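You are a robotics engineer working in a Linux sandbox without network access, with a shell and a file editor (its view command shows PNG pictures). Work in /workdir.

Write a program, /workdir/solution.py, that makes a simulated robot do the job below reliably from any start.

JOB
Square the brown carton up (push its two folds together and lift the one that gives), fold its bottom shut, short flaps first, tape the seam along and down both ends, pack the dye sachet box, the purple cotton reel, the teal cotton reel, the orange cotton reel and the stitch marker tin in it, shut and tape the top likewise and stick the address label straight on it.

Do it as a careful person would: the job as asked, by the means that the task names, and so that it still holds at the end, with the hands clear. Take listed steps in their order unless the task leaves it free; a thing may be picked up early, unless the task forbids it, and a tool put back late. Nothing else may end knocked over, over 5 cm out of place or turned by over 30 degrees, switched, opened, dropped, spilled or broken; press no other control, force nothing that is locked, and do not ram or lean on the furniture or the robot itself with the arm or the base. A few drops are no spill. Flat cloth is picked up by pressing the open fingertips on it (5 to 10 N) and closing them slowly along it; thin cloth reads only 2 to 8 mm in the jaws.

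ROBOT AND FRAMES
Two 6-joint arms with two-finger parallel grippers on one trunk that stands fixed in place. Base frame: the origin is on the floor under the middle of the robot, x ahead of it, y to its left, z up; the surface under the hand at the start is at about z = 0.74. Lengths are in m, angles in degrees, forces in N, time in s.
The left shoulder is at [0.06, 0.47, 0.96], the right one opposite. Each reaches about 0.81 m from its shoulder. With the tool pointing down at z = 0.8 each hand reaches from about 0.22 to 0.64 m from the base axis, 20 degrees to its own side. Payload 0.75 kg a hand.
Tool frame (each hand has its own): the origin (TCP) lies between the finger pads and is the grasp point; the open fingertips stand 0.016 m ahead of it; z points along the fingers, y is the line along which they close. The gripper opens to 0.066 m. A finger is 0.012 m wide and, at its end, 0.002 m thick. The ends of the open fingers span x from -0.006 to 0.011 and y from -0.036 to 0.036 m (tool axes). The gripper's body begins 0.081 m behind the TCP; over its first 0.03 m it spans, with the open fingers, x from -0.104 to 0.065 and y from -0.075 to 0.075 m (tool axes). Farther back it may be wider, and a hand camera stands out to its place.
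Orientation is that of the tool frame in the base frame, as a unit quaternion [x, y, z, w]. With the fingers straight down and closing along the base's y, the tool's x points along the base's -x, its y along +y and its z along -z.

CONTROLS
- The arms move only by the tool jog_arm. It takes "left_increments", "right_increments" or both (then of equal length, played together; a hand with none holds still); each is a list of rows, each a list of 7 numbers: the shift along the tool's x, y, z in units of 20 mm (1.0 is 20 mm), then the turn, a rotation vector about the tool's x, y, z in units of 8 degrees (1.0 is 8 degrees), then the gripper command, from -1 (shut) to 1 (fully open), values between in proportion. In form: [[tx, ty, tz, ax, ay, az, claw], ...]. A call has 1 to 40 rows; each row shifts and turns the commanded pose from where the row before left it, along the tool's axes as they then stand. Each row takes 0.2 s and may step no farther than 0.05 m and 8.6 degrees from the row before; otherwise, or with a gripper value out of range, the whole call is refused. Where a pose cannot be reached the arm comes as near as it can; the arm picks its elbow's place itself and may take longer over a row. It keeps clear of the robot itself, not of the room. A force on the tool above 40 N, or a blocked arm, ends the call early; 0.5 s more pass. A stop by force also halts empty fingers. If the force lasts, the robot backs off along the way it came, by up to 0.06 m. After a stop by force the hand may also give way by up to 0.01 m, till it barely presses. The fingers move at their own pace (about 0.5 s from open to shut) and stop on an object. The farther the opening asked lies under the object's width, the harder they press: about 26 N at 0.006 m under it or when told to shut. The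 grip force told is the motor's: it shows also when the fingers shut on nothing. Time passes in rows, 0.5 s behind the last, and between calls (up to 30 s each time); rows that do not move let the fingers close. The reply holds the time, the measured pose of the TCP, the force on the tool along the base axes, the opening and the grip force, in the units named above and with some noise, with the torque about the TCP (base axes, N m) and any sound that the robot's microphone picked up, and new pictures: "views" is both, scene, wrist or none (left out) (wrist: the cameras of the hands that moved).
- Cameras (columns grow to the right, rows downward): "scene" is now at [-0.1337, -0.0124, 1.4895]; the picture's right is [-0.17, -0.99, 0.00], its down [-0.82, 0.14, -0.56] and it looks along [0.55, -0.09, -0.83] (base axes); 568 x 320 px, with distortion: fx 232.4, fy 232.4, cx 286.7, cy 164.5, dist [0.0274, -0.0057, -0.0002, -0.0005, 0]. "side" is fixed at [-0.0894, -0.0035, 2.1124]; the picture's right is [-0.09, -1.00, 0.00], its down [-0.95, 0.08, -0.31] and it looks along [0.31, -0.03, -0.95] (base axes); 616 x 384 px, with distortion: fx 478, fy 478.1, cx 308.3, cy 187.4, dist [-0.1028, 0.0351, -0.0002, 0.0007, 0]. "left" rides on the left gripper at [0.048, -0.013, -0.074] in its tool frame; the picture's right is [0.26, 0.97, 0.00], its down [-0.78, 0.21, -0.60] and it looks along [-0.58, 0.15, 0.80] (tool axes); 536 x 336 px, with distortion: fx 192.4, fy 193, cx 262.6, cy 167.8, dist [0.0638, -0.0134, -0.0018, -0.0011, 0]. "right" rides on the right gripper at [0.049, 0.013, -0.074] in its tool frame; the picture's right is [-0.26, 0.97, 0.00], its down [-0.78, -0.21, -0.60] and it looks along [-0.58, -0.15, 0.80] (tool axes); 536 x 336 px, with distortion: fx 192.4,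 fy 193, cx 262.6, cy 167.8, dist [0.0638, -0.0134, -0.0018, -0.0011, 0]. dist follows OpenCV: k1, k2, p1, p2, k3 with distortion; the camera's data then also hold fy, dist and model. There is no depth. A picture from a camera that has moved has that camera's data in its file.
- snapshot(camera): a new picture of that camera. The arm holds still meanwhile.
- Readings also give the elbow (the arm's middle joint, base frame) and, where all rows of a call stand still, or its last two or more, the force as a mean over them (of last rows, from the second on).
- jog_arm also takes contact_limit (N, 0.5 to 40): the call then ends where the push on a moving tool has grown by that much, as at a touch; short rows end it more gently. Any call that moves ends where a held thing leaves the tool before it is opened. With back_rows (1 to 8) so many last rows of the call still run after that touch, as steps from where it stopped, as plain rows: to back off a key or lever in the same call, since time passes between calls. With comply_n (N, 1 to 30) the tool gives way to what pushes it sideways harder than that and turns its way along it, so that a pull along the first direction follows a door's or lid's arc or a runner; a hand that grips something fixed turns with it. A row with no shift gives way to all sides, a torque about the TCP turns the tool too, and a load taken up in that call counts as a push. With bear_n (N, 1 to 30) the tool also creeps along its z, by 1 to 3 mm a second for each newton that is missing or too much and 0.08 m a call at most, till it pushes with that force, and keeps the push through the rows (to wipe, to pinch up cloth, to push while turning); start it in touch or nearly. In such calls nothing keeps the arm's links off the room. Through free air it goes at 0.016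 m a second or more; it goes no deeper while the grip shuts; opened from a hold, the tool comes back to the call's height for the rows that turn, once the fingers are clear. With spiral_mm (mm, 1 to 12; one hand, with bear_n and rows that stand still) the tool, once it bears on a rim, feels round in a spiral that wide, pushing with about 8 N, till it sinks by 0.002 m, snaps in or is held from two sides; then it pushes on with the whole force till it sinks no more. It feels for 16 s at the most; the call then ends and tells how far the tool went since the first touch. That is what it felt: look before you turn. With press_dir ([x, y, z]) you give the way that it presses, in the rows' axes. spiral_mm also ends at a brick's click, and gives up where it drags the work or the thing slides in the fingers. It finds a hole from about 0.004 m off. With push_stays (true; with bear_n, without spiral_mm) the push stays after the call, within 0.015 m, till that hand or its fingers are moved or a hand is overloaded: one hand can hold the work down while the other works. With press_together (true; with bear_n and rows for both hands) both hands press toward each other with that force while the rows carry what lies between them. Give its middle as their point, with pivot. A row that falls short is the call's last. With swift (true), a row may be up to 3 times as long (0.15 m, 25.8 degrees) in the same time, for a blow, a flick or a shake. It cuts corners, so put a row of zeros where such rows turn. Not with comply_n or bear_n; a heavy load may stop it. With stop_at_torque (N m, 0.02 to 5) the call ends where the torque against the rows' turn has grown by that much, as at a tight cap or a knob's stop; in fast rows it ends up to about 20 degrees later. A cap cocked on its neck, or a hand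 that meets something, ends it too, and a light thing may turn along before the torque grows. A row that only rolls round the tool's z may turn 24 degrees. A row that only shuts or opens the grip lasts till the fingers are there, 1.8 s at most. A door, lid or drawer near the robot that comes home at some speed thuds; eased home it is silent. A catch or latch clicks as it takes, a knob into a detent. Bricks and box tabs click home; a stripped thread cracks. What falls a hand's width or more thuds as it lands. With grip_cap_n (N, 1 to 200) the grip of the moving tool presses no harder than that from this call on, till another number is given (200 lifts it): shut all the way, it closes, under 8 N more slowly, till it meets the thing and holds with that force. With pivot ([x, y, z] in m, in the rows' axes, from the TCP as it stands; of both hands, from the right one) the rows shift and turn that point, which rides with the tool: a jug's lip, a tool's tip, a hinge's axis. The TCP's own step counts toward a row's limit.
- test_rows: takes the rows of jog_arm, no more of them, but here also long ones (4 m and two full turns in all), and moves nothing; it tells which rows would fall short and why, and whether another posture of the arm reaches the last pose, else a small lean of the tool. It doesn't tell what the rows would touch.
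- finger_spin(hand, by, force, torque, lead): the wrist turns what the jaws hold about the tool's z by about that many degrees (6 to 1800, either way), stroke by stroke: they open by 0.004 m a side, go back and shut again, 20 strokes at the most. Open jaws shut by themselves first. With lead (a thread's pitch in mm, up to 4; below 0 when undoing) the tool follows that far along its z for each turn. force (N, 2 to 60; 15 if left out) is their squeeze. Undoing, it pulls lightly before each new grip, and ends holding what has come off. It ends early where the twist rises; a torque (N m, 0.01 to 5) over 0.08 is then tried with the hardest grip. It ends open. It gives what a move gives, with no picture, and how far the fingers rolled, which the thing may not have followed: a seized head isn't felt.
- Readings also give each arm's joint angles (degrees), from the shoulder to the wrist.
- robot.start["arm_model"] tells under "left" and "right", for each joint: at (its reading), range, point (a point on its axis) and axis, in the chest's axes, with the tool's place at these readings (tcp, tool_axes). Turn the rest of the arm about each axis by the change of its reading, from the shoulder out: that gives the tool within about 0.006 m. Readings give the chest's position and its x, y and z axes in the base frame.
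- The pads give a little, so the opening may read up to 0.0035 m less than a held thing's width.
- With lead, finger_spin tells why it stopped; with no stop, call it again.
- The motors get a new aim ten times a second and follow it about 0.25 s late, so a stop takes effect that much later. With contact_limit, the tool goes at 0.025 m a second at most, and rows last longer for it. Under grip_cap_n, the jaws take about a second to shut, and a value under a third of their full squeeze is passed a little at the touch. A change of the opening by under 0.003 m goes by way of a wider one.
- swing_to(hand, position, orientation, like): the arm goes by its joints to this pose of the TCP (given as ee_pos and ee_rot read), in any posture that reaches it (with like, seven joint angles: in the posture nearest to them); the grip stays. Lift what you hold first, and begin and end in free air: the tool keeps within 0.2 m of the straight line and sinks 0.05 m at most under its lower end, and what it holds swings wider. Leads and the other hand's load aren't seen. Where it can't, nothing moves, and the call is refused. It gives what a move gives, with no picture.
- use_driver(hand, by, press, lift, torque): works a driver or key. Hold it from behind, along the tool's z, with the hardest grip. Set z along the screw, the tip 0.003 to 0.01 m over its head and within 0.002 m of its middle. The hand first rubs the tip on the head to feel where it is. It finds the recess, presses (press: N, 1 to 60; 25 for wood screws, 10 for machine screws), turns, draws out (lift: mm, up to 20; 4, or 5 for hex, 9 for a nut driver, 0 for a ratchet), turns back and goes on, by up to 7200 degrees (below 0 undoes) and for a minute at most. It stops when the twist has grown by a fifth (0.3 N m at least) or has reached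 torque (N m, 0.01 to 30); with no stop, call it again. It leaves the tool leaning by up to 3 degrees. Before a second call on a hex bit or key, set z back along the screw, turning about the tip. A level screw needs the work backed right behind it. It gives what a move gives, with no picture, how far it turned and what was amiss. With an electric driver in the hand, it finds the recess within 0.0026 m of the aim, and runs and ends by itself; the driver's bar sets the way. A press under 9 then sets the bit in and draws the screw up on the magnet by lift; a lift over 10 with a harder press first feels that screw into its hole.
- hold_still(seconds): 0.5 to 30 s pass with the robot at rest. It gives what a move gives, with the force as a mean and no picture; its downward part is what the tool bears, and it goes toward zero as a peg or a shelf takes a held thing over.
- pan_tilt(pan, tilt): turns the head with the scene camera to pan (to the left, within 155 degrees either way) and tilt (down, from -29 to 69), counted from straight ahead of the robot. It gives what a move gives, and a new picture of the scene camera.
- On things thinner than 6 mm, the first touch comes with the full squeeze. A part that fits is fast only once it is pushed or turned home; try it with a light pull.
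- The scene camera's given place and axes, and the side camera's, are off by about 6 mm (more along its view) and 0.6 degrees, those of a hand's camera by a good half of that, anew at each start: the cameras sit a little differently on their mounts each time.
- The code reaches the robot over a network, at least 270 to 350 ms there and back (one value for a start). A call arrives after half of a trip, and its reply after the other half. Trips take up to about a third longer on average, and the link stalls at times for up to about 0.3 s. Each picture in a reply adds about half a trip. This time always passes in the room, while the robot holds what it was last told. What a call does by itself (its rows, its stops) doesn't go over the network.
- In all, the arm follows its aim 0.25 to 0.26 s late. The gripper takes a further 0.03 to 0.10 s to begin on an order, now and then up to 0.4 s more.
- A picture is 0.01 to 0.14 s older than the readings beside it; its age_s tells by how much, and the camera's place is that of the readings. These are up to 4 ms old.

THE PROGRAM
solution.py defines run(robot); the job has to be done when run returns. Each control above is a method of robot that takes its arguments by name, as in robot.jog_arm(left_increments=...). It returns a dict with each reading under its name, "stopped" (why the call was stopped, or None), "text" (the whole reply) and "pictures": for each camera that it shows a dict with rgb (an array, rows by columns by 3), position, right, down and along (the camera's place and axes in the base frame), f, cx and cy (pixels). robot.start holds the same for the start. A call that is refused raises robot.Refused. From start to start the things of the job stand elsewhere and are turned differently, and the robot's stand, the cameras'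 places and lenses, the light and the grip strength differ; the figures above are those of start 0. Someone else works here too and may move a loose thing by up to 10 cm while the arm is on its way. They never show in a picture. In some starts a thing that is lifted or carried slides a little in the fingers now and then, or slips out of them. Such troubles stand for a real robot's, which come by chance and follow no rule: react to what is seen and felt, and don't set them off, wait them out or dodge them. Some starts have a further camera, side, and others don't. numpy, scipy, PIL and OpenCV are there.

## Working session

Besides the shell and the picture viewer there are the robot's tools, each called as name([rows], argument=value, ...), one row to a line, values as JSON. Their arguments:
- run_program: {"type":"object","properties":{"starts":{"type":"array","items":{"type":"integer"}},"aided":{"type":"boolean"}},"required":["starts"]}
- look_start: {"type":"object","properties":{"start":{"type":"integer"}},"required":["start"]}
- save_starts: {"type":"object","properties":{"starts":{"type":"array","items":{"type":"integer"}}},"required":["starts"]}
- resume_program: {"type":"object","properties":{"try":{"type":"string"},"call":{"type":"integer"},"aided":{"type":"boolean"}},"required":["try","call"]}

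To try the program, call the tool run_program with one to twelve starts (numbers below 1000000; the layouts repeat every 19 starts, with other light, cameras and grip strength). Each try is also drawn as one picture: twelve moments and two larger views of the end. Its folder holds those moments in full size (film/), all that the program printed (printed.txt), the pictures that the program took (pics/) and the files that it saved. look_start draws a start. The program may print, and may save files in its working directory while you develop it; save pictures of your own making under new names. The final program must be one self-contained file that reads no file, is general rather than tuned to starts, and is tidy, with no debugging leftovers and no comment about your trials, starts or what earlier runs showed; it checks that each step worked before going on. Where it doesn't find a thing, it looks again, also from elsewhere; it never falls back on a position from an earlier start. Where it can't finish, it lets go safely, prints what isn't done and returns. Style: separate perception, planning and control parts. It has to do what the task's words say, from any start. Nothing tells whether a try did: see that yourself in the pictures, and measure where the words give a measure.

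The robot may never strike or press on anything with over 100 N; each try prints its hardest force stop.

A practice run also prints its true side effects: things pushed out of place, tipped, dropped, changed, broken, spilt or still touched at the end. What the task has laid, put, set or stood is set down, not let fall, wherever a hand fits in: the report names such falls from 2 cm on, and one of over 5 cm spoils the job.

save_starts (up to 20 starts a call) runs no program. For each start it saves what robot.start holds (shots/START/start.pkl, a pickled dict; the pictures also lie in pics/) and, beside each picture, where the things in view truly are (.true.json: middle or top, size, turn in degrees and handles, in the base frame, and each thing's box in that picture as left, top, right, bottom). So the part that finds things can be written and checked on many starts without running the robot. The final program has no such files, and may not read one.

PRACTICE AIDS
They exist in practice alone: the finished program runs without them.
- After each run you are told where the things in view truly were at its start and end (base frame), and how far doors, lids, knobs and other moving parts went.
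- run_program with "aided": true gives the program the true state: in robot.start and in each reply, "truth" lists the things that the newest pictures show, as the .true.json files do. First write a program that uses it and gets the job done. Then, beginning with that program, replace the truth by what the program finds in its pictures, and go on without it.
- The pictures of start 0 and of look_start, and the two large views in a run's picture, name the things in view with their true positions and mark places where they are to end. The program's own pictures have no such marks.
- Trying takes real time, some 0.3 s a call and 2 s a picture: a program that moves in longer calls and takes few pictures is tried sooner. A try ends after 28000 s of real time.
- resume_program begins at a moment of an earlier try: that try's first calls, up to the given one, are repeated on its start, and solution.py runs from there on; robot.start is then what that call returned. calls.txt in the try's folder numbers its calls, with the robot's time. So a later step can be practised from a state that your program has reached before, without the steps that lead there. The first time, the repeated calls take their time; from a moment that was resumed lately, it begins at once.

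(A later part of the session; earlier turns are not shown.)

```bash
cd /workdir && tail -c +29001 dev/src/2_perception.py; head -c 24000 dev/src/3_planning.py
```

```text
colour gains."""
    offsets: dict = field(default_factory=lambda: {name: np.zeros(6) for name in SIDES + ("scene",)})
    mounts: dict = field(default_factory=lambda: {name: np.zeros(6) for name in SIDES + ("scene",)})
    gains: dict = field(default_factory=dict)

    def balance(self, shots):
        """Sets the gains of the shots' cameras from the colour of the table."""
        for name in {shot.name for shot in shots}:
            colours = [shot.table_colour() for shot in shots if shot.name == name]
            self.gains[name] = TABLE_COLOUR / np.median([colour for colour in colours if colour is not None] or [TABLE_COLOUR], axis=0)

    def correct(self, shot):
        shot.locate(self.offsets[shot.name], self.mounts[shot.name])
        shot.gains = self.gains.get(shot.name, shot.gains)
        return shot

    def solve(self, shots, flat):
        """Fits offsets and mounts to the flat carton's outline; returns that carton and the misfits."""
        joint, mount = [0.8] * 3 + [2.5] * 3, [0.003] * 3 + [0.35] * 3
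        spread = np.array([0.02, 0.02, 3] + 2 * (joint + mount) + [0.006] * 3 + [0.6] * 3)

        def build(values):
            self.offsets["left"], self.mounts["left"], self.offsets["right"], self.mounts["right"], \
                self.mounts["scene"] = values[3:].reshape(5, 6)
            for shot in shots:
                self.correct(shot)
            return nudged(flat, *values[:3]).panels()

        values, misfits = fit_outline(shots, build, spread, (40, 24, 12, 6, 3))
        return nudged(flat, *values[:3]), misfits


# ======================================================================================
# Planning
# ======================================================================================

# The longest step and the largest turn of one row.
BRISK, STEADY, CAREFUL, GENTLE = (0.035, 7.0), (0.015, 5.0), (0.01, 3.0), (0.006, 3.0)
DOWN = aimed((0, 0, 0), -Z, -X)
HOVER = 0.11
HOME = {side: shift(0.3, 0.58 * OUTWARD[side], 1.06) @ DOWN for side in SIDES}


@dataclass(frozen=True)
class Goal:
    """A TCP pose, the force to exert there at a point of the tool frame, and the opening.

    An opening of None keeps the one before.
    """
    pose: np.ndarray
    push: np.ndarray = field(default_factory=lambda: np.zeros(3))
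    contact: np.ndarray = field(default_factory=lambda: np.zeros(3))
    opening: float | None = None

    def within(self, frame):
        """The goal in the base frame, if it is given in this frame."""
        return replace(self, pose=frame @ self.pose, push=frame[:3, :3] @ self.push)


@dataclass(frozen=True)
class Load:
    """A held thing: its weight, and its centre and outline in the tool frame."""
    weight: float
    centre: np.ndarray
    points: np.ndarray

    def bulk(self, pose):
        """Small blocks on the outline, with the tool at a pose."""
        return [Box(pose @ shift(*point), np.full(3, 0.012)) for point in self.points]


# ---- Paths ---------------------------------------------------------------------------

def path_margin(side, poses):
    """The least joint margin along a path; negative also where a joint would have to wrap round."""
    joints = np.array([joints_for(side, pose) for pose in poses])
    if len(joints) > 1 and np.abs(np.diff(joints, axis=0)).max() > 180:
        return -180.0
    return min(joint_margin(row) for row in joints)


def check_path(side, poses, start_joints):
    """Raises unless the arm can follow the poses; it may come back from beyond its range."""
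    allowed = min(0.0, joint_margin(start_joints) - 1)
    if path_margin(side, poses) < allowed or np.abs(joints_for(side, poses[0]) - start_joints).max() > 180:
        raise Unreachable(f"the {side} arm cannot reach {np.round(origin(poses[-1]), 2)}")


def goals_of(side, path):
    """A goal or a pose, or a list of them, as a list of goals."""
    goals = [goal if isinstance(goal, Goal) else Goal(goal) for goal in (path if isinstance(path, list) else [path])]
    return [replace(goal, pose=within_reach(side, goal.pose)) for goal in goals]


def straight_rows(starts, paths, pace):
    """One goal per row along straight lines; the hands pass their goals together."""
    rows = {side: [] for side in paths}
    now = dict(starts)
    for index in range(max(map(len, paths.values()))):
        ends = {}
        for side, path in paths.items():
            end = path[min(index, len(path) - 1)]
            ends[side] = replace(end, opening=now[side].opening) if end.opening is None else end
        count = int(max(max(*np.divide(apart(now[side].pose, end.pose), pace), length(end.push - now[side].push) / 3)
                        for side, end in ends.items())) + 1
        for side, end in ends.items():
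            start = now[side]
            rows[side] += [replace(end, pose=blend(start.pose, end.pose, share),
                                   push=start.push + share * (end.push - start.push),
                                   contact=end.contact if end.push.any() else start.contact)
                           for share in np.arange(1, count + 1) / count]
        now = ends
    return rows


def clearance(points, obstacles):
    return min(box.distance(points).min() for box in obstacles)


DETOURS = sorted(grid((0, -15, 15, -35, 35), (0, -8, -16, -28, -42, 12), (0, -15, 15, 35), (0,), (0, -30, 30), (0,)),
                 key=lambda detour: length(detour * (1, 1, 1, 1, 0.6, 1)))


def joint_path(side, first, last, obstacles, outline):
    """Joint angles from first to last, with the least detour that keeps the arm off the obstacles."""
    def room(joints):
        points = arm_points(side, joints, outline)
        return np.array([box.distance(points).min() for box in obstacles])

    shares = np.linspace(0, 1, 8 + int(np.abs(last - first).max() / 8))[:, None]
    wanted = np.minimum(0.035, np.minimum(room(first) + 0.06 * shares, room(last) + 0.06 * (1 - shares)) - 0.006)
    low, high = np.min([JOINT_RANGE[0] + (0, 0, 12, 0, 0, 0), first, last], axis=0), np.max([JOINT_RANGE[1], first, last], axis=0)
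    best, least = None, 0.025
    order = list(range(1, len(shares) - 1))
    for detour in DETOURS:
        path = np.clip(first + shares * (last - first) + np.minimum(1, 4 * np.minimum(shares, 1 - shares)) * detour, low, high)
        lack = 0.0
        for index in list(order):
            lack = max(lack, np.max(wanted[index] - room(path[index])))
            if lack >= least:
                order.sort(key=lambda other: abs(other - index))
                break
        else:
            best, least = path, lack - 0.002
            if least <= 0:
                break
    if best is None:
        raise Unreachable(f"the {side} arm has no free way to {np.round(origin(tool_pose(side, last)), 2)}")
    say("      lack", round(least + 0.002, 3)) if least > 0.005 else None  #DEV
    return best


def joint_rows(side, start, pose, obstacles, load=None):
    """One goal per row along a free way in the joints' space."""
    outline = hand_points() if load is None else np.vstack([hand_points(), load.points])
    path = joint_path(side, joints_for(side, start.pose), joints_for(side, pose), obstacles, outline)
    poses = [tool_pose(side, joints) for joints in path]
    times = np.cumsum([0] + [np.max(np.divide(apart(a, b), BRISK)) for a, b in itertools.pairwise(poses)])
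    ticks = np.linspace(0, times[-1], int(times[-1]) + 2)[1:-1]
    rows = np.column_stack([np.interp(ticks, times, column) for column in path.T])
    return [Goal(step, opening=start.opening) for step in [tool_pose(side, joints) for joints in rows] + [pose]]


def viewpoint(side, eye, target, roll):
    """The TCP pose with the hand's camera at eye, looking at target, rolled about that line."""
    sight = aimed(eye, np.asarray(target) - eye, X + 0.01 * Y) @ turn(Z, roll)
    return sight @ inverse(aimed(CAMERA_PLACE[side], CAMERA_AXIS[side], -X))


def calibration_poses(side, target, count=8):
    """Poses that see the target from postures as different as may be, in an order with short ways."""
    poses = []
    for x, y, z, roll in grid((0.2, 0.28, 0.36), (-0.06, 0.04, 0.14, 0.24), (0.98, 1.06), range(0, 360, 30)):
        pose = viewpoint(side, np.array([x, target[1] + y * OUTWARD[side], z]), target, roll)
        hand, joints = apply(pose, hand_points()), joints_for(side, pose)
        easy = joint_margin(joints) > 12 and joints[2] < 135 and abs(joints[3]) < 110
        if easy and hand[:, 2].min() > 0.89 and hand[:, 0].max() < 0.5:
            poses.append(pose)
    if len(poses) < count:
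        raise Unreachable(f"the {side} hand cannot look at the carton")
    joints = np.array([joints_for(side, pose) for pose in poses]) * (1, 1, 1, 1, 1, 0.5)
    home = joints_for(side, HOME[side]) * (1, 1, 1, 1, 1, 0.5)
    chosen = [np.argmin(length(joints - home))]
    while len(chosen) < count:
        chosen.append(np.argmax(length(joints[:, None] - joints[chosen]).min(axis=1)))
    order = min(itertools.permutations(chosen),
                key=lambda way: np.abs(np.diff([home, *joints[list(way)], home], axis=0)).max(axis=1).sum())
    return [poses[index] for index in order]


def lookout(side, target, eyes, obstacles, near=None):
    """The pose nearest to near that sees the target from the first of the eyes that allows one."""
    near = joints_for(side, HOME[side] if near is None else near)
    for eye in eyes:
        poses = [viewpoint(side, np.array(eye, float), target, roll) for roll in range(0, 360, 15)]
        poses = [pose for pose in poses if joint_margin(joints_for(side, pose)) > 3
                 and clearance(apply(pose, hand_points()), obstacles) > 0.02]
        if poses:
            return min(poses, key=lambda pose: length(joints_for(side, pose) - near))
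    raise Unreachable(f"the {side} hand cannot look at {np.round(target, 2)}")


# ---- Handling the carton with both hands ---------------------------------------------
# The left hand works at the carton's -x end, the right one at its +x end.

def both(goal_at, stages):
    """A path for each hand: goal_at(end, *stage) for all stages, where end is -1 or 1."""
    return {side: [goal_at(-OUTWARD[side], *stage) for stage in stages] for side in SIDES}


def between(first, second, count):
    return [blend(first, second, share) for share in np.arange(1, count + 1) / count]


def edge_goal(point, inward, tilt, push):
    """The open fingertips side by side, tilted from straight down towards inward; level, they end on the point."""
    edge = np.array([FINGER_WIDTH / 2 * (1 if tilt > 90 else -1), 0, FINGERTIP])
    point = point - edge[0] * Z
    pose = aimed(point, sin(tilt) * inward - cos(tilt) * Z, -cos(tilt) * inward - sin(tilt) * Z) @ shift(*-edge)
    return Goal(pose, push, edge, FULL_OPENING)


def press_goal(frame, point, inward, lean, force):
    """The open fingertips side by side on something level."""
    pose = fingertips(point + FINGER_WIDTH / 2 * sin(lean) * Z, sin(lean) * inward - cos(lean) * Z, -inward)
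    return Goal(pose, -force * Z, FINGERTIP * Z, FULL_OPENING).within(frame)


def flat_pull(middle, goal):
    """Where shut fingers press on the flat carton to draw a frame on its middle towards a goal, and the motion to expect.

    Drawn off its middle it turns as it goes. The turn comes first; a later pull can make up for the way.
    """
    wanted, weight, gyration = inverse(middle) @ goal, 0.3, 0.112
    points = grid(np.linspace(-0.11, 0.11, 23), np.linspace(-0.04, 0.04, 17), (0,))
    turning = np.cross(Z, points) / gyration**2
    lack, ease = np.radians(heading(wanted)) - turning @ origin(wanted), weight**-2 + length(turning)**2
    best = np.argmin(np.abs(lack) / np.sqrt(ease) + 0.02 * length(points))
    way = origin(wanted) + turning[best] * lack[best] / ease[best]
    return middle @ shift(*points[best]), middle @ placed(*way, np.degrees(turning[best] @ way)) @ inverse(middle)


def sliding_goals(start, goal, above, opening):
    """The right hand comes from above, presses on the carton and draws a frame on its top from start to goal.

    Returns the goals of the approach, the touch, the drag and the way up.
    """
    def goal_at(frame, height, force, drag=0.0):
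        press = press_goal(frame, height * Z, -X, 14, force)
        return replace(press, push=press.push + drag * unit(origin(goal) - origin(start)), opening=opening)

    return ([goal_at(start, above, 0), goal_at(start, 0.015, 0)], [goal_at(start, 0, 0)],
            [goal_at(start, 0, 10), goal_at(start, 0, 10, 5), goal_at(goal, 0, 10, 5), goal_at(goal, 0, 10), goal_at(goal, 0.012, 0)],
            [goal_at(goal, above, 0)])


SHOVE = 0.01


def fold_goals(bed, stages):
    """Holds the two outer folds of the lying tube.

    A stage gives the skew, how far the lower long wall is raised about the fold that stays on the
    table, the left hand's tilt, the squeeze, how far each hand stays out from its fold, and how far both stay above.
    The left hand bears on the table, where its fingers would jam if they slid, so the right one shoves the
    tube against them. It stays nearly upright, or its fold would slide up the fingers.
    """
    def goal_at(end, skew, raised, tilt, force, gaps=(0.0, 0.0), lift=0.0):
        pivot = np.array([HALF_LENGTH - CARD, 0, CARD])
        folds = {-1: pivot + 2 * (HALF_LENGTH - CARD) * (sin(raised) * Z - cos(raised) * X),
                 1: pivot + 2 * (HALF_WIDTH - CARD) * (sin(skew - raised) * Z + cos(skew - raised) * X)}
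        if end > 0:
            tilt, above = np.interp(skew, (50, 135), (14, 25)), np.interp(skew, (20, 50), (-0.003, -0.005))
        else:
            above = np.interp(tilt, (45, 85), (0, 0.005))
        point = folds[end] + end * gaps[end > 0] * X + (lift + above) * Z
        point[2] = max(point[2], FINGER_WIDTH * sin(tilt) + lift) - FINGER_WIDTH / 2
        weight = (2 + 0.2 * force) * Z * (end < 0 and raised == 0 and force > 0)
        return edge_goal(point, -end * X, tilt, force * unit(folds[-end] - folds[end]) - weight).within(bed @ shift(-SHOVE))
    return both(goal_at, stages)


def unfolding(skew):
    """The stages that come down beside the folds, touch the table, squeeze, and open the tube from a skew.

    Card springs back, so they go well beyond square.
    """
    tilt = np.interp(skew, (20, 35, 50, 85), (14, 20, 30, 45))
    wide, tight = (0.0, SHOVE + 0.015), (0.0, -0.005)
    bend = [(10, 0, 14, 12, tight), (10, 0, 14, 19, tight), (20, 0, 14, 14), (35, 0, 20, 9), (50, 0, 30, 6),
            (75, 8, 50, 4), (100, 26, 75, 3), (130, 43, 90, 3), (139, 47, 90, 2)]
    return ([(0, 0, tilt, 0, wide, lift) for lift in (0.06, 0.009)], [(0, 0, tilt, 0, wide)],
            [(skew, 0, tilt, 0, wide), (skew, 0, tilt, 0, tight), (skew, 0, tilt, np.interp(skew, (20, 75), (12, 4)), tight)],
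            [stage for stage in bend if stage[0] > skew + 5])


FOLD_LEAVE = [(115, 24, 75, 2), (98, 4, 52, 1), (85, 0, 45, 0, (0.012, 0.012), 0.01), (85, 0, 45, 0, (0.025, 0.035), 0.06)]


def wall_goals(stages, slack=0.0):
    """Presses the half-open fingertips on the middles of both short walls, which are felt to lie slack farther in.

    A stage gives the frame in the tube's middle, the hands' tilt in it, their squeeze and their gap.
    """
    def goal_at(end, frame, tilt, force, gap=0.0):
        return replace(edge_goal(end * (HALF_LENGTH + gap - slack) * X, -end * X, tilt, -end * force * X), opening=0.036).within(frame)
    return both(goal_at, stages)


def turning_over(start, goal, tilts, roll, force):
    """Takes the tube by its short walls, rolls it in the air and sets it down.

    Start and goal are the frames of the grip, with the hands' tilts in them. Returns the stages
    of five parts: approach, squeeze, lift and roll, lower, let go.
    """
    unrolled = shift(*np.array([0.34, goal[1, 3], 0.98]) - origin(goal)) @ goal @ turn(X, roll)
    approach = [(shift(z=0.05) @ start, tilts[0], 0, 0.02), (start, tilts[0], 0, 0.013)]
    squeeze = [(start, tilts[0], 0), (start, tilts[0], force), (shift(z=0.02) @ start, tilts[0], force)]
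    lifted = shift(z=0.1) @ start
    carry = [(shift(z=0.04) @ frame, tilts[0], force) for frame in [lifted] + between(lifted, unrolled, 6)]
    carry += [(unrolled @ turn(X, -angle), 90, force) for angle in np.linspace(0, roll, 7)]
    lower = [(shift(z=height) @ goal, tilts[1], force) for height in (0.07, 0.015)]
    release = [(goal, tilts[1], force), (goal, tilts[1], 0), (goal, tilts[1], 0, 0.03), (shift(z=0.06) @ goal, tilts[1], 0, 0.045)]
    return approach, squeeze, carry, lower, release


def standing_up(lying, standing):
    """The open tube shears easily, so it is squeezed lightly, and along a line that tends to square it."""
    grip = turn(X, -90) @ turn(Y, (lying.skew - 90) / 8)
    return turning_over(lying.pose @ grip, standing.pose @ grip, (65, 90), 90, 6)


def turning_upright(bottom_up, upright):
    return turning_over(bottom_up.pose @ shift(z=-0.012), upright.pose @ shift(z=0.012) @ turn(X, 180), (50, 130), 180, 12)


PINCH_OPENING = 0.058


def short_flap_goals(stages):
    """Straddles both short walls from above.

    A stage gives the rim's frame, how far the middle between the fingertips is inside of and above
    the flap's hinge, and the opening.
    """
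    def goal_at(end, rim, inside, height, opening):
        point = (end * (HALF_LENGTH - CARD - inside), 0.01, height)
        return Goal(fingertips(point, sin(10) * Y - cos(10) * Z, -Y), opening=opening).within(rim)
    return both(goal_at, stages)


def short_flap_fold(rim):
    """The inner fingers sweep the flaps in and down; pinched flat to the walls, they stay folded.

    Returns the stages of the approach, the sweep and the pinch.
    """
    sweep = [(-0.03, 0.04), (0, 0.04), (0.02, 0.034), (0.034, 0.018), (0.04, -0.002), (0.032, -0.027)]
    return ([(rim, -0.075, height, PINCH_OPENING) for height in (0.09, 0.04)],
            [(rim, inside - PINCH_OPENING / 2, height, PINCH_OPENING) for inside, height in sweep],
            [(rim, 0.002, -0.027, opening) for opening in (0.05, 0.04, 0.03, 0.02, 0.01, 0, 0, 0)])


def short_flap_carry(rim, goal):
    """Returns the stages that carry the pinched carton to another rim frame, and that let it go there."""
    lifted = [shift(z=0.015) @ frame for frame in [rim] + between(rim, goal, 10)]
    return ([(frame, 0.002, -0.027, 0) for frame in lifted + [goal]],
            [(goal, 0.002, -0.027, opening) for opening in (0.033, 0.05, 0.05)] + [(goal, 0.002, 0.03, 0.05), (goal, -0.06, 0.04, 0.05)])


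FLAP_REACH = 0.057


def long_flap_place(inward, angle, reach):
    """A point in the middle plane of a long flap, and the way that it goes when the flap is folded in."""
    hinge = -(HALF_WIDTH - CARD / 2) * inward - CARD / 2 * Z
    return hinge + reach * (cos(angle) * Z + sin(angle) * inward), cos(angle) * inward - sin(angle) * Z


def long_flap_goals(rim, stages):
    """Pushes both long flaps in with the open fingertips: the left hand the one at +y.

    A stage gives the flaps' angle, the force on them, and how far the fingertips stay off the flaps
    and beyond their usual place on them.
    """
    def goal_at(end, angle, force, gap=0.0, beyond=0.0):
        point, normal = long_flap_place(end * Y, angle, FLAP_REACH + 0.002 * end + beyond)
        lean = 44 - 12 * end
        pose = fingertips(point - (0.0055 + gap) * normal + 0.6 * end * beyond * X, sin(lean) * end * Y - cos(lean) * Z, -end * Y)
        return Goal(pose, force * normal, FINGERTIP * Z, FULL_OPENING).within(rim)
    return both(goal_at, stages)


def spreading_goals(rim, stages):
    """Pushes both long flaps out with the shut fingertips, the left hand the one at -y; the stages are as above."""
    def goal_at(end, angle, force, gap=0.0, beyond=0.0):
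        point, normal = long_flap_place(-end * Y, angle, FLAP_REACH + beyond)
        pose = fingertips(point + (0.0055 + gap) * normal, -0.2 * end * Y - 0.45 * end * X - Z, -end * Y)
        return Goal(pose, -force * normal, FINGERTIP * Z, 0.0).within(rim)
    return both(goal_at, stages)


def creasing_force(angle, rest=0.0):
    """What it takes to bend a long flap from where it rests to an angle."""
    return 0.008 * min(abs(angle - rest), 8 + 0.39 * abs(angle)) / FLAP_REACH


def long_flap_fold(start):
    """The stages of the approach to flaps that stand at the start angle, of the fold, and of the way back."""
    return ([(start, 0, 0.04, 0.05), (start, 0, 0.02)],
            [(angle, creasing_force(angle, start)) for angle in np.linspace(start, 90, 14)],
            [(angle, creasing_force(max(angle, 45), 45)) for angle in range(83, 20, -10)] + [(20, 0, 0.05, 0.04)])


FOLDED, SPREAD = 32, -37


def long_flap_spread():
    """The like stages for bending the upright flaps out, to make room for the hand that packs."""
    return ([(0, 0, 0.01, 0.06), (0, 0, 0.01, 0.008)],
            [(angle, creasing_force(angle), 0, 0.008 * (1 + angle / 80)) for angle in np.linspace(0, -80, 11)],
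            [(angle, creasing_force(min(angle, -42), -42)) for angle in range(-72, -20, 10)] + [(-22, 0, 0, 0.06)])


# ---- Picking and packing -------------------------------------------------------------

# Where each thing goes: along and across the carton from its middle, the height of what it stands on, and
# the hand's turn and tilt. All keep to the middle, since the short flaps sweep through the ends when they are folded.
SLOTS = {"dye sachet box": (-0.029, -0.031, 0.005, -90, -16), "purple cotton reel": (0.026, -0.043, 0.005, -90, -20),
         "teal cotton reel": (0.022, 0.012, 0.005, 68, -10), "orange cotton reel": (-0.022, 0.043, 0.005, 108, -20),
         "stitch marker tin": (0.0, 0.0275, 0.006 + REEL[2], 90, -12)}
ITEM_LOAD = Load(0.3, np.zeros(3), grid((-0.04, 0.04), (-0.025, 0.025), (0.04,)))


def item_grip(name, tilt, lean=0.0):
    """The TCP's pose in a thing's frame: from above, across its width, tilted about the line between the fingers."""
    return shift(z=max(ITEMS[name][2] - 0.018, 0.01)) @ DOWN @ turn(Y, tilt) @ turn(X, lean) @ shift(z=-FINGERTIP)


def grasp_turns(name, lying):
    """The turns of the hand at which a thing can be taken."""
    return range(0, 360, 180 if name in TURNS else 90 if lying else 15)


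def hover(pose):
    """Where the hand's camera has a thing in view before it is taken."""
    return pose @ shift(z=-HOVER)


def wide_enough(name):
    """The opening with which the fingers go round a thing."""
    return min(ITEMS[name][1] + 0.016, FULL_OPENING)


def grasp_ease(side, pose, opening, obstacles):
    """1 or more where a hand has room enough to come, take a thing and lift it; negative where it cannot."""
    margin = path_margin(side, [hover(pose), pose, shift(z=0.06) @ pose])
    if margin < 0:
        return margin
    hand = hand_points(opening)
    passed = np.vstack([apply(step, hand) for step in (pose, pose @ shift(z=-0.03), hover(pose), shift(z=0.03) @ pose, shift(z=0.06) @ pose)])
    above_table = apply(pose, hand[hand[:, 2] < -0.04])[:, 2].min() - TABLE - 0.006
    return min(min(clearance(passed, obstacles), above_table) / 0.006, margin / 4)


def item_grasp(side, name, place, tilt, obstacles, lying=False, lean=0):
    """The pose that takes a thing with the most room for a hand and its joints, and its ease."""
    poses = [place @ turn(Z, yaw) @ item_grip(name, tilt, lean) for yaw in grasp_turns(name, lying)]
    return max(((pose, min(grasp_ease(side, pose, wide_enough(name), obstacles), 4)) for pose in poses),
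               key=lambda entry: entry[1] - abs(joints_for(side, entry[0])[5]) / 400)


def slot(carton, name):
    along, across, height, yaw, _ = SLOTS[name]
    return carton.pose @ placed(along, across, height - WALL / 2 - CARD / 2, yaw)


def packing_way(carton, name):
    """The poses that take a thing from above the flaps down to its slot."""
    along, _, height, _, tilt = SLOTS[name]
    pose = slot(carton, name) @ item_grip(name, tilt)
    entry = apply(turn(Z, heading(carton.pose)), (min(0, -0.02 - along), 0, WALL + FLAP + 0.012 - height))
    return [shift(*entry) @ pose, shift(z=0.06) @ pose, pose]


def taking_out(name, place, lying, inside, spot, outside):
    """The ways down to a thing in the carton and to a spot for it on the table; None if there is no room.

    For a reel on its side, lying is its place. The hand may lean sideways to keep off the flaps.
    """
    best, least = None, -0.003
    hand = hand_points(ITEMS[name][1] + 0.012)
    for tilt in TILTS:
        pose, ease = item_grasp("left", name, spot, tilt, outside)
        for yaw, lean in grid(grasp_turns(name, lying is not None) if ease > 0.5 else (), (0, -7, 7, -14, 14)):
            grasp = (place if lying is None else lying) @ turn(Z, yaw) @ item_grip(name, tilt, lean)
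            down = [grasp @ shift(z=-back) for back in (0.18, 0.1, 0.06, 0.03, 0)]
            room = min(clearance(np.vstack([apply(step, hand) for step in down]), inside), 0.008) - abs(lean) / 5000
            if room > least and path_margin("left", down) > 0:
                best, least = (down, [shift(z=0.06) @ pose, pose]), room
    say("      take out room", round(least, 4))  #DEV
    return best


# ---- Taping --------------------------------------------------------------------------
# The right hand draws the gun from the carton's +x end to its -x end.

GUN_WEIGHT, GUN_CENTRE = 4.5, np.array([0.03, 0.0, 0.0])


def handle_grip(slant):
    """The TCP's pose in the gun's frame, the fingers slanted towards the roller."""
    return aimed((-0.055,
```

```bash
cd /workdir && tail -c +24001 dev/src/3_planning.py | head -c 29500
```

```text
 GUN_HANDLE[1], -0.008), sin(slant) * X - cos(slant) * Z, X)


# Lifted, the gun sinks in the fingers until its handle lies against the hand.
HANGING_GRIP = handle_grip(49)


def gun_ease(poses, obstacles):
    """1 or more where the right arm has room enough on a way, and does not fold up against itself; negative where it cannot go."""
    joints = np.array([joints_for("right", pose) for pose in poses])
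    room = clearance(np.vstack([arm_points("right", row, hand_points()) for row in joints]), obstacles)
    return min(path_margin("right", poses) / 3, (169 - joints[:, 2].max()) / 3, room / 0.012)


def gun_lift(place, obstacles):
    """The way up from a grasp of the lying gun, with the fingers as near to the hanging grip as room allows; None if there is none."""
    for slant, askew in sorted(grid((44, 35, 25, 15, 5), (0, -5, 5, -10, 10, -14, 14)), key=lambda pair: 2 * abs(pair[1]) - pair[0]):
        grip = handle_grip(slant)
        grasp = place @ shift(z=GUN_SIZE[2] / 2) @ placed(*origin(grip), askew) @ shift(*-origin(grip)) @ grip
        upright = [shift(z=height) @ grasp for height in (0.0, 0.04, 0.08, 0.12, 0.17)]
        if gun_ease(upright, obstacles) >= 1:
            way = [grasp]
            for pose in upright[1:]:
                slanted = (pose @ turn(Y, more) for more in np.linspace(44 - slant, 0, 8))
                way.append(next((step for step in slanted if gun_ease(between(way[-1], step, 3), obstacles) >= 1), pose))
            return way
    return None


def gun_swing(place, held, hand, slant, share=1.0):
    """The poses that hold the gun's handle at held along it while the gun rises about its roller, till it hangs.

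    The fingers keep their slant; hand is their turn about the upright. With a share under 1 the roller is dragged.
    """
    level = placed(*origin(place)[:2], TABLE, heading(place))
    fingers = turn(Y, -slant) @ turn(Z, hand) @ DOWN
    reach, height = GUN_SIZE[0] / 2 - held, 0.03 + 0.011 * place[2, 2]
    ends = [apply(turn(Y, angle), (-reach, 0, height)) for angle in range(0, 61, 10)] + [(-0.01, 0, reach + up) for up in (-0.004, 0.035)]
    return [level @ shift(held + share * (x + reach), GUN_HANDLE[1] * place[2, 2], z) @ fingers for x, _, z in ends]


def gun_places(home, table, obstacles):
    """Places with room to lay the hanging gun down and to take it again, those nearest to its home first."""
    places = [home] + places_on(np.arange(0.38, 0.51, 0.03), np.arange(-0.74, -0.39, 0.04), (heading(home), -25, -50))
    room = grid(np.linspace(-0.15, 0.21, 10), (-0.07, 0, 0.07), (0.01, 0.06))
    for place in sorted(places, key=lambda place: np.dot(apart(place, home), (1, 0.001))):
        points = apply(place, room)
        if clearance(points, obstacles) > 0 and points[:, 1].min() > table.corners()[:, 1].min() and gun_lift(place, obstacles):
            yield place


def laying_anew(fallen, home, table, obstacles):
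    """The way that raises a fallen gun by its handle, a better place for it, and the way that lays it there.

    Before it goes down, the fingers swing the roller forward; else it would jam on the table.
    """
    options = [(held, hand, slant, share) for held in (-0.132, -0.105) for share in (0.5, 0.0, 1.0)
               for slant in (0, 15, -15, 30, -30) for hand in (0, 180)]
    eases = [min(gun_ease(gun_swing(fallen, *option), obstacles), 1.5) for option in options]
    held, hand, *_ = option = options[np.argmax(eases)]
    say("      rise", option, round(max(eases), 2))  #DEV
    for place in gun_places(home, table, obstacles) if max(eases) > 0 else ():
        for slant in (15, 0, 30, -15):
            hands = (held, hand + 180 * (fallen[2, 2] < 0))
            fall = gun_swing(place, *hands, slant) + gun_swing(place, *hands, slant - 30)[-1:]
            if gun_ease(fall, obstacles) >= 1:
                say("      fall", origin(place)[:2].round(2), round(heading(place)), slant)  #DEV
                return gun_swing(fallen, *option), place, fall[::-1]
    raise Unreachable("the right hand cannot lay the tape gun down anew")


def tipping_over(standing, obstacles):
    """The goals that tip over a gun which stands on its edge, to a side where it has room to lie."""
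    level = standing @ inverse(ON_EDGE)

    def way(side, hand, tilt):
        fingers = turn(X, side * tilt) @ turn(Z, hand) @ DOWN @ shift(z=-FINGERTIP)
        return [level @ shift(0.03, side * across, up) @ fingers
                for across, up in ((-0.065, 0.19), (-0.065, 0.085), (-0.03, 0.085), (0.04, 0.1), (0.02, 0.19))]

    def merit(option):
        lying = apply(level, grid(np.linspace(-0.15, 0.13, 8), option[0] * np.linspace(0.03, 0.18, 4), (0.03,)))
        return min(gun_ease(way(*option), obstacles), 1) + min(clearance(lying, obstacles) / 0.02, 0.5) - 0.1 * option[0]

    *push, away = way(*max(grid((-1, 1), (90, -90), (20, 0, 35)), key=merit))
    return [Goal(pose, opening=0.04) for pose in push + [away]] + [Goal(away, opening=FULL_OPENING)]


def hanging_load(pose):
    """The gun, hanging by the end of its handle from a hand at a pose."""
    outline = origin(pose) + grid((-0.06, 0.06), (-0.06, 0.06), (-0.29, -0.2, -0.1))
    return Load(GUN_WEIGHT, np.zeros(3), apply(inverse(pose), outline))


def on_fingertips(pose):
    """The pose raised or lowered till the open fingertips touch the table."""
    return shift(z=TABLE - apply(pose, hand_points())[:, 2].min()) @ pose


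def gun_view(place, grasp):
    """Where the hand's camera has the gun in view before it is taken."""
    return shift(*0.04 * place[:3, 0] + 0.15 * Z) @ grasp


def way_off(name, place, grasp):
    """The poses that take the open hand from a thing to where its camera has it in view."""
    if name == "tape gun":
        return [shift(z=0.07) @ grasp, gun_view(place, grasp)]
    return [grasp @ shift(z=-0.04), hover(grasp)]


def gun_load(grip):
    def drum(centre, radius, half, count):
        return np.array([centre + (radius * cos(angle), radius * sin(angle), side)
                         for angle in np.arange(count) * 360 / count for side in (-half, half)])

    outline = np.vstack([grid((-0.15, -0.1), (-0.028, -0.006), (-0.016, 0.016)), drum(GUN_HUB, ROLL_RADIUS, 0.025, 12),
                         drum(GUN_ROLLER, ROLLER_RADIUS, 0.028, 6), [(0.09, -0.052, -0.029)]])
    return Load(GUN_WEIGHT, apply(inverse(grip), GUN_CENTRE), apply(inverse(grip), outline))


def roller_goal(rim, grip, along, height, lean, push=(0.0, 0.0), aside=0.0, slew=0.0):
    """The roller's axle across the seam; the handle leans forward from upright; push is along and up.

    Slewed, the gun is pushed against the hand's body and cannot swing aside between the fingers.
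    """
    gun = shift(along, aside, height) @ turn(Z, slew) @ aimed((0, 0, 0), -Y, sin(lean) * X - cos(lean) * Z) @ shift(*-GUN_ROLLER)
    return Goal(gun @ grip, np.array([push[0], 0, push[1]]), apply(inverse(grip), GUN_ROLLER)).within(rim)


def roller_goals(rim, grip, stages):
    return [roller_goal(rim, grip, *stage) for stage in stages]


TAPE_BESIDE = (0.12, 0.03, 0, (0, 0), -0.16)
TAPE_READY = [(0.145, -0.01, 0, (0, 0), -0.11), (0.145, -0.035, -2)]
TAPE_FAR_WALL = [(0.135, -0.045, -4), (0.128, -0.045, -4, (-9, 0)), (0.128, 0.0, -4, (-9, 0))]
TAPE_FAR_HALF = [(0.127, 0.012, -2, (-5, 0)), (0.122, 0.027, 0, (-1, 0)), (0.086, 0.027, 4), (0.084, 0.015, 6, (-1, -10)),
                 (0.05, 0.015, 12, (-1, -10)), (0.0, 0.015, 15, (-1, -10))]
TAPE_NEAR_HALF = [(-0.115, 0.015, 20, (-1, -10)), (-0.14, 0.012, 26, (0, -3))]
TAPE_NEAR_WALL = [(-0.145, 0.003, 47), (-0.142, -0.005, 56, (0, 0), 0.003, 8), (-0.128, -0.005, 58, (9, -1), 0.003, 8),
                  (-0.128, -0.04, 58, (9, 0), 0.003, 8)]
TAPE_CUT = [(-0.126, -0.048, 38, (12, 0), 0.003, 4)]
TAPE_LEAVE = [(-0.135, -0.05, 40), (-0.15, -0.04, 40), (-0.15, 0.05, 35)]


def near_wall_rim(rim, roller):
    """The rim's frame for the way down the near wall, corrected by the height at which the roller was felt to bear on the top.

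    From too high the roller climbs back onto the top; from too low it leaves the wall's upper edge bare.
    """
    return shift(z=np.clip(1.5 * (roller[2] - ROLLER_RADIUS - 0.003), -0.009, 0.009)) @ rim


def seam_hold(rim, along=-0.075):
    """Holds both long flaps down near the end where the tape finishes."""
    return [press_goal(rim, np.array([along, 0, height]), X, 45, force)
            for height, force in ((0.1, 0), (0.06, 0), (0.0, 16))]


def side_hold(rim):
    """Holds the carton beside the gun's way."""
    return [press_goal(rim, np.array([-0.01, aside, height]), -Y, 50, force)
            for aside, height, force in ((0.09, 0.05, 0), (0.06, 0.015, 0), (0.06, 0.0, 20))]


# ---- The label -----------------------------------------------------------------------
# Its frame has x from the end that stands out of the feeder to the other end.

LABEL_ON_RIM = shift(y=0.03)
PINCHED = 0.014 - LABEL_LENGTH / 2
LABEL_DROOP = 15


def label_goals(frame, askew, stages):
    """The left hand's fingers above one another; a stage gives their tips' place along and above the label, their pitch and the opening.

    They pitch about the label's cross axis, so that they do not twist it when they hold it askew.
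    """
    grip = turn(Z, askew) @ fingertips((0, 0, 0), X, -Y)
    return [Goal(shift(along, 0, height) @ turn(Y, pitch + (pitch - 15) * abs(askew) / 90) @ grip, opening=opening).within(frame)
            for along, height, pitch, opening in stages]


LABEL_APPROACH = [(PINCHED - 0.04, 0.06, 19, 0.02), (PINCHED - 0.03, 0, 19, 0.02)]
LABEL_PINCH = [(PINCHED, 0, 19, 0.02)] + [(PINCHED, 0, 19, 0.0)] * 4
LABEL_PEEL = [(PINCHED - 0.005, 0.02, 19, 0.0), (PINCHED - 0.01, 0.05, 19, 0.0), (PINCHED - 0.03, 0.11, 15, 0.0)]
LABEL_ARRIVE = [(-0.034, 0.1, 15, 0.0), (-0.034, 0.06, 15, 0.0)]
LABEL_LAY = [(-0.034, 0.044, 15, 0.0), (-0.039, 0.03, 17, 0.0), (-0.0425, 0.016, 21, 0.0), (PINCHED, 0.007, 26, 0.0)]
LABEL_LEAVE = [(PINCHED, 0.01, 26, 0.008)] * 3 + [(-0.072, 0.012, 31, 0.008), (-0.085, 0.03, 34, 0.008), (-0.09, 0.07, 30, 0.008)]
LABEL_LOAD = Load(0.0, np.zeros(3), grid((-0.038, 0.038), (0, 0.03), (0.06, 0.11)))


def held_label(frame, stage):
    """Where the label hangs while the hand is at a stage."""
    along, height, pitch, _ = stage
    return frame @ shift(along, 0, height) @ turn(Y, pitch + LABEL_DROOP) @ shift(-PINCHED)


def smoothing_goals(side, frame, stages):
    """A hand's fingertips side by side on the label; a stage gives their place towards the hand's end, their height and their force."""
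    end, lean = -OUTWARD[side], {"left": 45, "right": 36}[side]
    return [replace(press_goal(frame, np.array([end * along, 0, height]), -end * X, lean, force), opening=0.045)
            for along, height, force in stages]


SMOOTH_READY = [(0.11, 0.07, 0)]
SMOOTH_DOWN = [(0.018, 0.06, 0), (0.018, 0.012, 0)]
SMOOTH_TOUCH, SMOOTH_HOLD = [(0.018, 0, 0)], [(0.018, 0, 18)]
SMOOTH_RUB = [(0.018, 0, 6), (0.059, 0, 6), (0.059, 0.012, 0), (0.018, 0.012, 0)]


# ---- Choosing the places of the work -------------------------------------------------

@dataclass(frozen=True)
class Sweep:
    """What some work needs round its place: the hands' poses, and points that hands, gun and carton pass through."""
    paths: list
    points: np.ndarray

    @classmethod
    def of(cls, cartons, *works, held=()):
        """Each work is a path of goals for one hand or both; held lists the points of what the right one holds in the last."""
        paths, points = [], [place_points(carton.panels(), *edge_points(carton.panels(), 0.02)[:2]) for carton in cartons]
        for work in works:
            for side, goals in work.items():
                paths.append((side, [goal.pose for goal in goals]))
                for row in straight_rows({side: goals[0]}, {side: goals}, (0.03, 12))[side]:
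                    points.append(apply(row.pose, hand_points(row.opening or 0.0)))
                    if work is works[-1] and len(held):
                        points.append(apply(row.pose, held))
        points = np.vstack(points)
        return cls(paths, points[np.unique(np.round(points / 0.012), axis=0, return_index=True)[1]])

    def margin(self, place):
        return min(path_margin(side, [place @ pose for pose in poses]) for side, poses in self.paths)

    def room(self, place, obstacles):
        return clearance(apply(place, self.points), obstacles)


@cache
def squaring_sweep():
    bed = np.eye(4)
    tube = lying_carton(bed, 87)
    return Sweep.of([lying_carton(bed, skew) for skew in (FLAT_SKEW, 45, 87)],
                    fold_goals(bed, sum(unfolding(FLAT_SKEW), []) + FOLD_LEAVE),
                    wall_goals(standing_up(tube, tube)[0]))


def on_table(upper, lower):
    """The standing carton, in the frame of its place."""
    carton = replace(standing_carton(np.eye(4), lower), upper=upper)
    return replace(carton, pose=shift(z=-TABLE) @ carton.pose)


@cache
def packing_sweep():
    tube, upright, spread = on_table((0,) * 4, (0,) * 4), on_table((0,) * 4, SHUT), on_table((-80, 0, -80, 0), SHUT)
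    slots = [{"left": [Goal(pose) for pose in packing_way(upright, name)]} for name in ITEMS]
    return Sweep.of([tube, upright, spread], wall_goals(standing_up(tube, tube)[-1]), wall_goals(turning_upright(upright, upright)[-1]),
                    spreading_goals(upright.rim, sum(long_flap_spread(), [])), *slots,
                    *(short_flap_goals(sum(short_flap_fold(carton.rim), [])) for carton in (tube, upright)))


@cache
def taping_sweep(bottom_up):
    carton = on_table(SHUT, (0,) * 4 if bottom_up else SHUT)
    rim = carton.rim
    works = [short_flap_goals(short_flap_carry(rim, rim)[1]), long_flap_goals(rim, sum(long_flap_fold(0 if bottom_up else SPREAD), [])),
             {"left": seam_hold(rim)}, {"left": side_hold(rim)}]
    if bottom_up:
        works.append(wall_goals(turning_upright(carton, carton)[0]))
    stages = [TAPE_BESIDE] + TAPE_READY + TAPE_FAR_WALL + TAPE_FAR_HALF + TAPE_NEAR_HALF + TAPE_NEAR_WALL + TAPE_CUT + TAPE_LEAVE
    return Sweep.of([carton], *works, {"right": roller_goals(rim, HANGING_GRIP, stages)}, held=gun_load(HANGING_GRIP).points)


@cache
def peeling_sweep(askew):
    return Sweep.of([], {"left": label_goals(shift(z=LABEL_HEIGHT - TABLE), askew, LABEL_APPROACH + LABEL_PINCH + LABEL_PEEL)})


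@cache
def labelling_sweep(askew):
    carton = on_table(SHUT, SHUT)
    label = carton.rim @ LABEL_ON_RIM
    return Sweep.of([carton], {"left": label_goals(label, askew, LABEL_ARRIVE + LABEL_LAY + LABEL_LEAVE)},
                    {"left": smoothing_goals("left", label, SMOOTH_DOWN + SMOOTH_RUB)},
                    {"right": smoothing_goals("right", label, SMOOTH_READY + SMOOTH_DOWN + SMOOTH_RUB)})


def flat_outline(bed):
    return apply(bed, grid(np.linspace(0.001 - HALF_LENGTH, 2 * HALF_WIDTH + HALF_LENGTH, 20), np.linspace(-1, 1, 14) * (WALL / 2 + FLAP), (CARD,)))


def footprint(place):
    return apply(place, grid(np.linspace(-1, 1, 12) * HALF_LENGTH, np.linspace(-1, 1, 9) * HALF_WIDTH, (0.02,)))


def overhang(place, table):
    return max(0.0, table.corners()[:, 0].min() - footprint(place)[:, 0].min())


def best_place(sweep, candidates, fixed, cost):
    """The place at the least cost among those that leave the joints and the sweep the most room."""
    def merit(place):
        ease = min(sweep.margin(place) / 6, 1)
        return -np.inf if ease < 0 else min(ease, sweep.room(place, fixed) / 0.018) - cost(place)
    best = max(candidates, key=merit)
    if sweep.margin(best) < 0:
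        raise Unreachable("there is no place on the table where both arms can work")
    return best


def places_on(xs, ys, yaws):
    return [placed(x, y, TABLE, yaw) for x, y, yaw in grid(xs, ys, yaws)]


@dataclass(frozen=True)
class Stations:
    """Where the carton is squared, where it is stood and packed, and where its bottom and its top are taped."""
    bed: np.ndarray
    pack: np.ndarray
    bottom: np.ndarray
    top: np.ndarray

    def busy(self, bed=None):
        """The points near the table that the work passes through; bed is where the carton lies, if it still does."""
        points = [apply(self.pack, packing_sweep().points), apply(self.bottom, taping_sweep(True).points)]
        points += [footprint(place) for place in between(self.pack, self.bottom, 6)]
        if bed is not None:
            points += [apply(self.bed, squaring_sweep().points), flat_outline(blend(bed, self.bed, 0.5)), flat_outline(self.bed)]
        points = np.vstack(points)
        return points[points[:, 2] < TABLE + REEL[2] + 0.015]


def choose_bed(bed, places):
    """Where the flat carton is best squared: where it lies, if that will do."""
    fixed = bulks(places, *ITEMS) + [BASE_PLATE]
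    beds = [bed] + places_on(np.arange(0.325, 0.45, 0.01), np.arange(-0.21, 0.06, 0.01), (-90,))
    return best_place(squaring_sweep(), beds, fixed, lambda place: 0.45 * (place is not bed) + 0.5 * apart(place, bed)[0])


def choose_stations(bed, places, table):
    fixed = bulks(places, *ITEMS) + [BASE_PLATE]
    pack = best_place(packing_sweep(), places_on(np.arange(0.28, 0.345, 0.01), np.arange(-0.03, 0.025, 0.01), (-97, -90, -84)), fixed,
                      lambda place: 4 * overhang(place, table) + 2 * origin(place)[1])
    candidates = places_on(np.arange(0.31, 0.365, 0.005), np.arange(-0.115, -0.05, 0.01), (-42, -39, -36, -33))
    bottom, top = (best_place(taping_sweep(bottom_up), candidates, fixed, lambda place: overhang(place, table) + origin(place)[1])
                   for bottom_up in (True, False))
    return Stations(choose_bed(bed, places), pack, bottom, top)


def choose_labelling(place, places, table):
    """How far askew the fingers take the label, and where the carton stands meanwhile: at its present place, if that will do."""
    fixed, feeder = bulks(places) + [BASE_PLATE], places["address label"]

    def merit(option):
        askew, spot = option
        peeling, labelling = peeling_sweep(askew), labelling_sweep(askew)
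        ease = min(peeling.margin(feeder) / 6, peeling.room(feeder, [block(spot, (2 * HALF_LENGTH, 2 * HALF_WIDTH, WALL + 2 * CARD))]) / 0.02, 1)
        if ease > 0:
            ease = min(ease, labelling.margin(spot) / 6, labelling.room(spot, fixed) / 0.012)
        return ease - abs(askew) / 80 - 0.3 * (spot is not place) - 0.5 * apart(spot, place)[0] - 4 * overhang(spot, table)

    spots = [place] + places_on(np.arange(0.3, 0.39, 0.02), np.arange(-0.27, -0.06, 0.02), (heading(place),))
    return max(itertools.product(range(10, -41, -10), spots), key=merit)


# ---- Moving things out of the way ----------------------------------------------------

TILTS = (0, -12, 12, -24, 24, -35, 35, -45, -6, 6, -18, 18, -30, 30, -40, 21, -21)
AMPLE = 2


@dataclass(frozen=True)
class Transfer:
    """A thing to be moved to a spot, by which hand at what tilt and sideways lean, and how easily it is taken."""
    name: str
    spot: np.ndarray
    side: str
    tilt: float
    lean: float
    ease: float


@dataclass(frozen=True)
class Clearing:
    """Plans where the things wait: out of the busy points, and where they can be taken for packing.

    The standard is the share of the usual margins that is asked for.
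    """
    busy: np.ndarray
    table: Box
    carton: Box
    open_carton: Box
    standard: float = 1.0

    def gap(self, name, place):
        """How far a thing is from the work."""
        return clearance(self.busy, bulk(name, place))

    def fine(self, name, places, ease=1.3):
        """Whether a thing can stay where it is."""
        packed = list(ITEMS)[:list(ITEMS).index(name) + 1]
        around = bulks(places, *packed) + [BASE_PLATE, self.open_carton]
        return (self.gap(name, places[name]) > 0.008
                and item_grasp("left", name, places[name], SLOTS[name][4], around)[1] >= ease * self.standard)

    def spots(self, name, places, for_good, far):
        """Free places for a thing up to x = far, those with room all round first; for good, they are clear of the work."""
        near, left = self.table.corners()[:, 0].min(), self.table.corners()[:, 1].max()
        others, spots = bulks(places, name) + [self.carton], []
        best, step = np.array([0.35, 0.2 if for_good else 0.0, TABLE]), 0.005 + 0.01 * self.standard
        for spot in places_on(np.arange(near + step, far, step), np.arange(left - 0.03, best[1] - 0.2, -step),
                              (0, 45, 90, 135) if name in TURNS else (0,)):
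            outline = apply(spot, grid((-1, 0, 1), (-1, 0, 1), (0.1, 0.5)) * ITEMS[name] * (0.5, 0.5, 1))
            gaps = np.array([self.gap(name, spot) - 0.008 - 0.01 * self.standard if for_good else 1,
                             clearance(outline, others) - 0.008, left - outline[:, 1].max(), outline[:, 0].min() - near + 0.015])
            if gaps.min() > 0:
                spots.append((np.minimum(gaps, 0.022).sum() - 0.03 * length(origin(spot) - best), spot))
        return [spot for _, spot in sorted(spots, key=lambda entry: -entry[0])][:int(80 / self.standard**2)]

    def grasps(self, side, name, place, around, count):
        """The easiest ways to take a thing, as tilt, lean and ease; the hand leans only where nothing else will do."""
        found = []
        for leans in ((0,), (13, -13), (22, -22)) if name in TURNS and self.standard < 1 else ((0,),):
            for tilt, lean in itertools.product(TILTS, leans):
                found.append((tilt, lean, min(item_grasp(side, name, place, tilt, around, lean=lean)[1], AMPLE)))
                if sum(ease == AMPLE for *_, ease in found) == count:
                    break
            if max(ease for *_, ease in found) > 0.5:
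                break
        return sorted((grasp for grasp in found if grasp[2] > 0), key=lambda grasp: -grasp[2])[:count]

    def transfer(self, side, name, places, parking=False):
        """The left hand puts a thing where it is fine; the right one puts it where the left one can take it with ease.

        A parked thing is only out of the way, and is moved again when there is more room.
        """
        around = bulks(places, name) + [BASE_PLATE, self.carton]
        grasps = self.grasps(side, name, places[name], around, len(TILTS) if parking else int(3 / self.standard))
        good = [other for other in ITEMS if other in places and other != name and self.fine(other, places)]

        def serves(spot):
            after = {**places, name: spot}
            if side == "right":
                return item_grasp("left", name, spot, 0, around)[1] >= AMPLE * self.standard
            return all(self.fine(other, after) for other in [name] * (not parking) + good
                       if length(origin(after[other]) - origin(spot)) < 0.16)

        for spot in filter(serves, self.spots(name, places, side == "left", 0.68 if parking else 0.6) if grasps else []):
            for tilt, lean, ease in grasps:
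                if item_grasp(side, name, spot, tilt, around + [self.open_carton] * parking)[1] >= 1.2 * self.standard:
                    return Transfer(name, spot, side, tilt, lean, ease)
        return None

    def next_transfer(self, places):
        """The thing to move next, with smaller margins where the table is crowded; None if none need or can be moved."""
        misplaced = [name for name in ITEMS if name in places and not self.fine(name, places, 0.8)]
        options = []
        for name in misplaced:
            options.append(self.transfer("left", name, places))
            if options[-1] and options[-1].ease >= AMPLE:
                return options[-1]
        if max((option.ease for option in options if option), default=0) < 1.3:
            for name in misplaced:
                around = bulks(places, name) + [BASE_PLATE, self.carton]
                if all(item_grasp("left", name, places[name], tilt, around)[1] < 1.3 for tilt in TILTS):
                    options.append(self.transfer("right", name, places))
        if misplaced and not any(options):
            if self.standard > 0.25:
                return replace(self, standard=self.standard / 2).next_transfer(places)
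            options = [replace(self, standard=0.6).transfer("left", name, places, parking=True)
                       for name in misplaced if self.gap(name, places[name]) <= 0.008]
        return max(filter(None, options), key=lambda option: option.ease, default=None)
```

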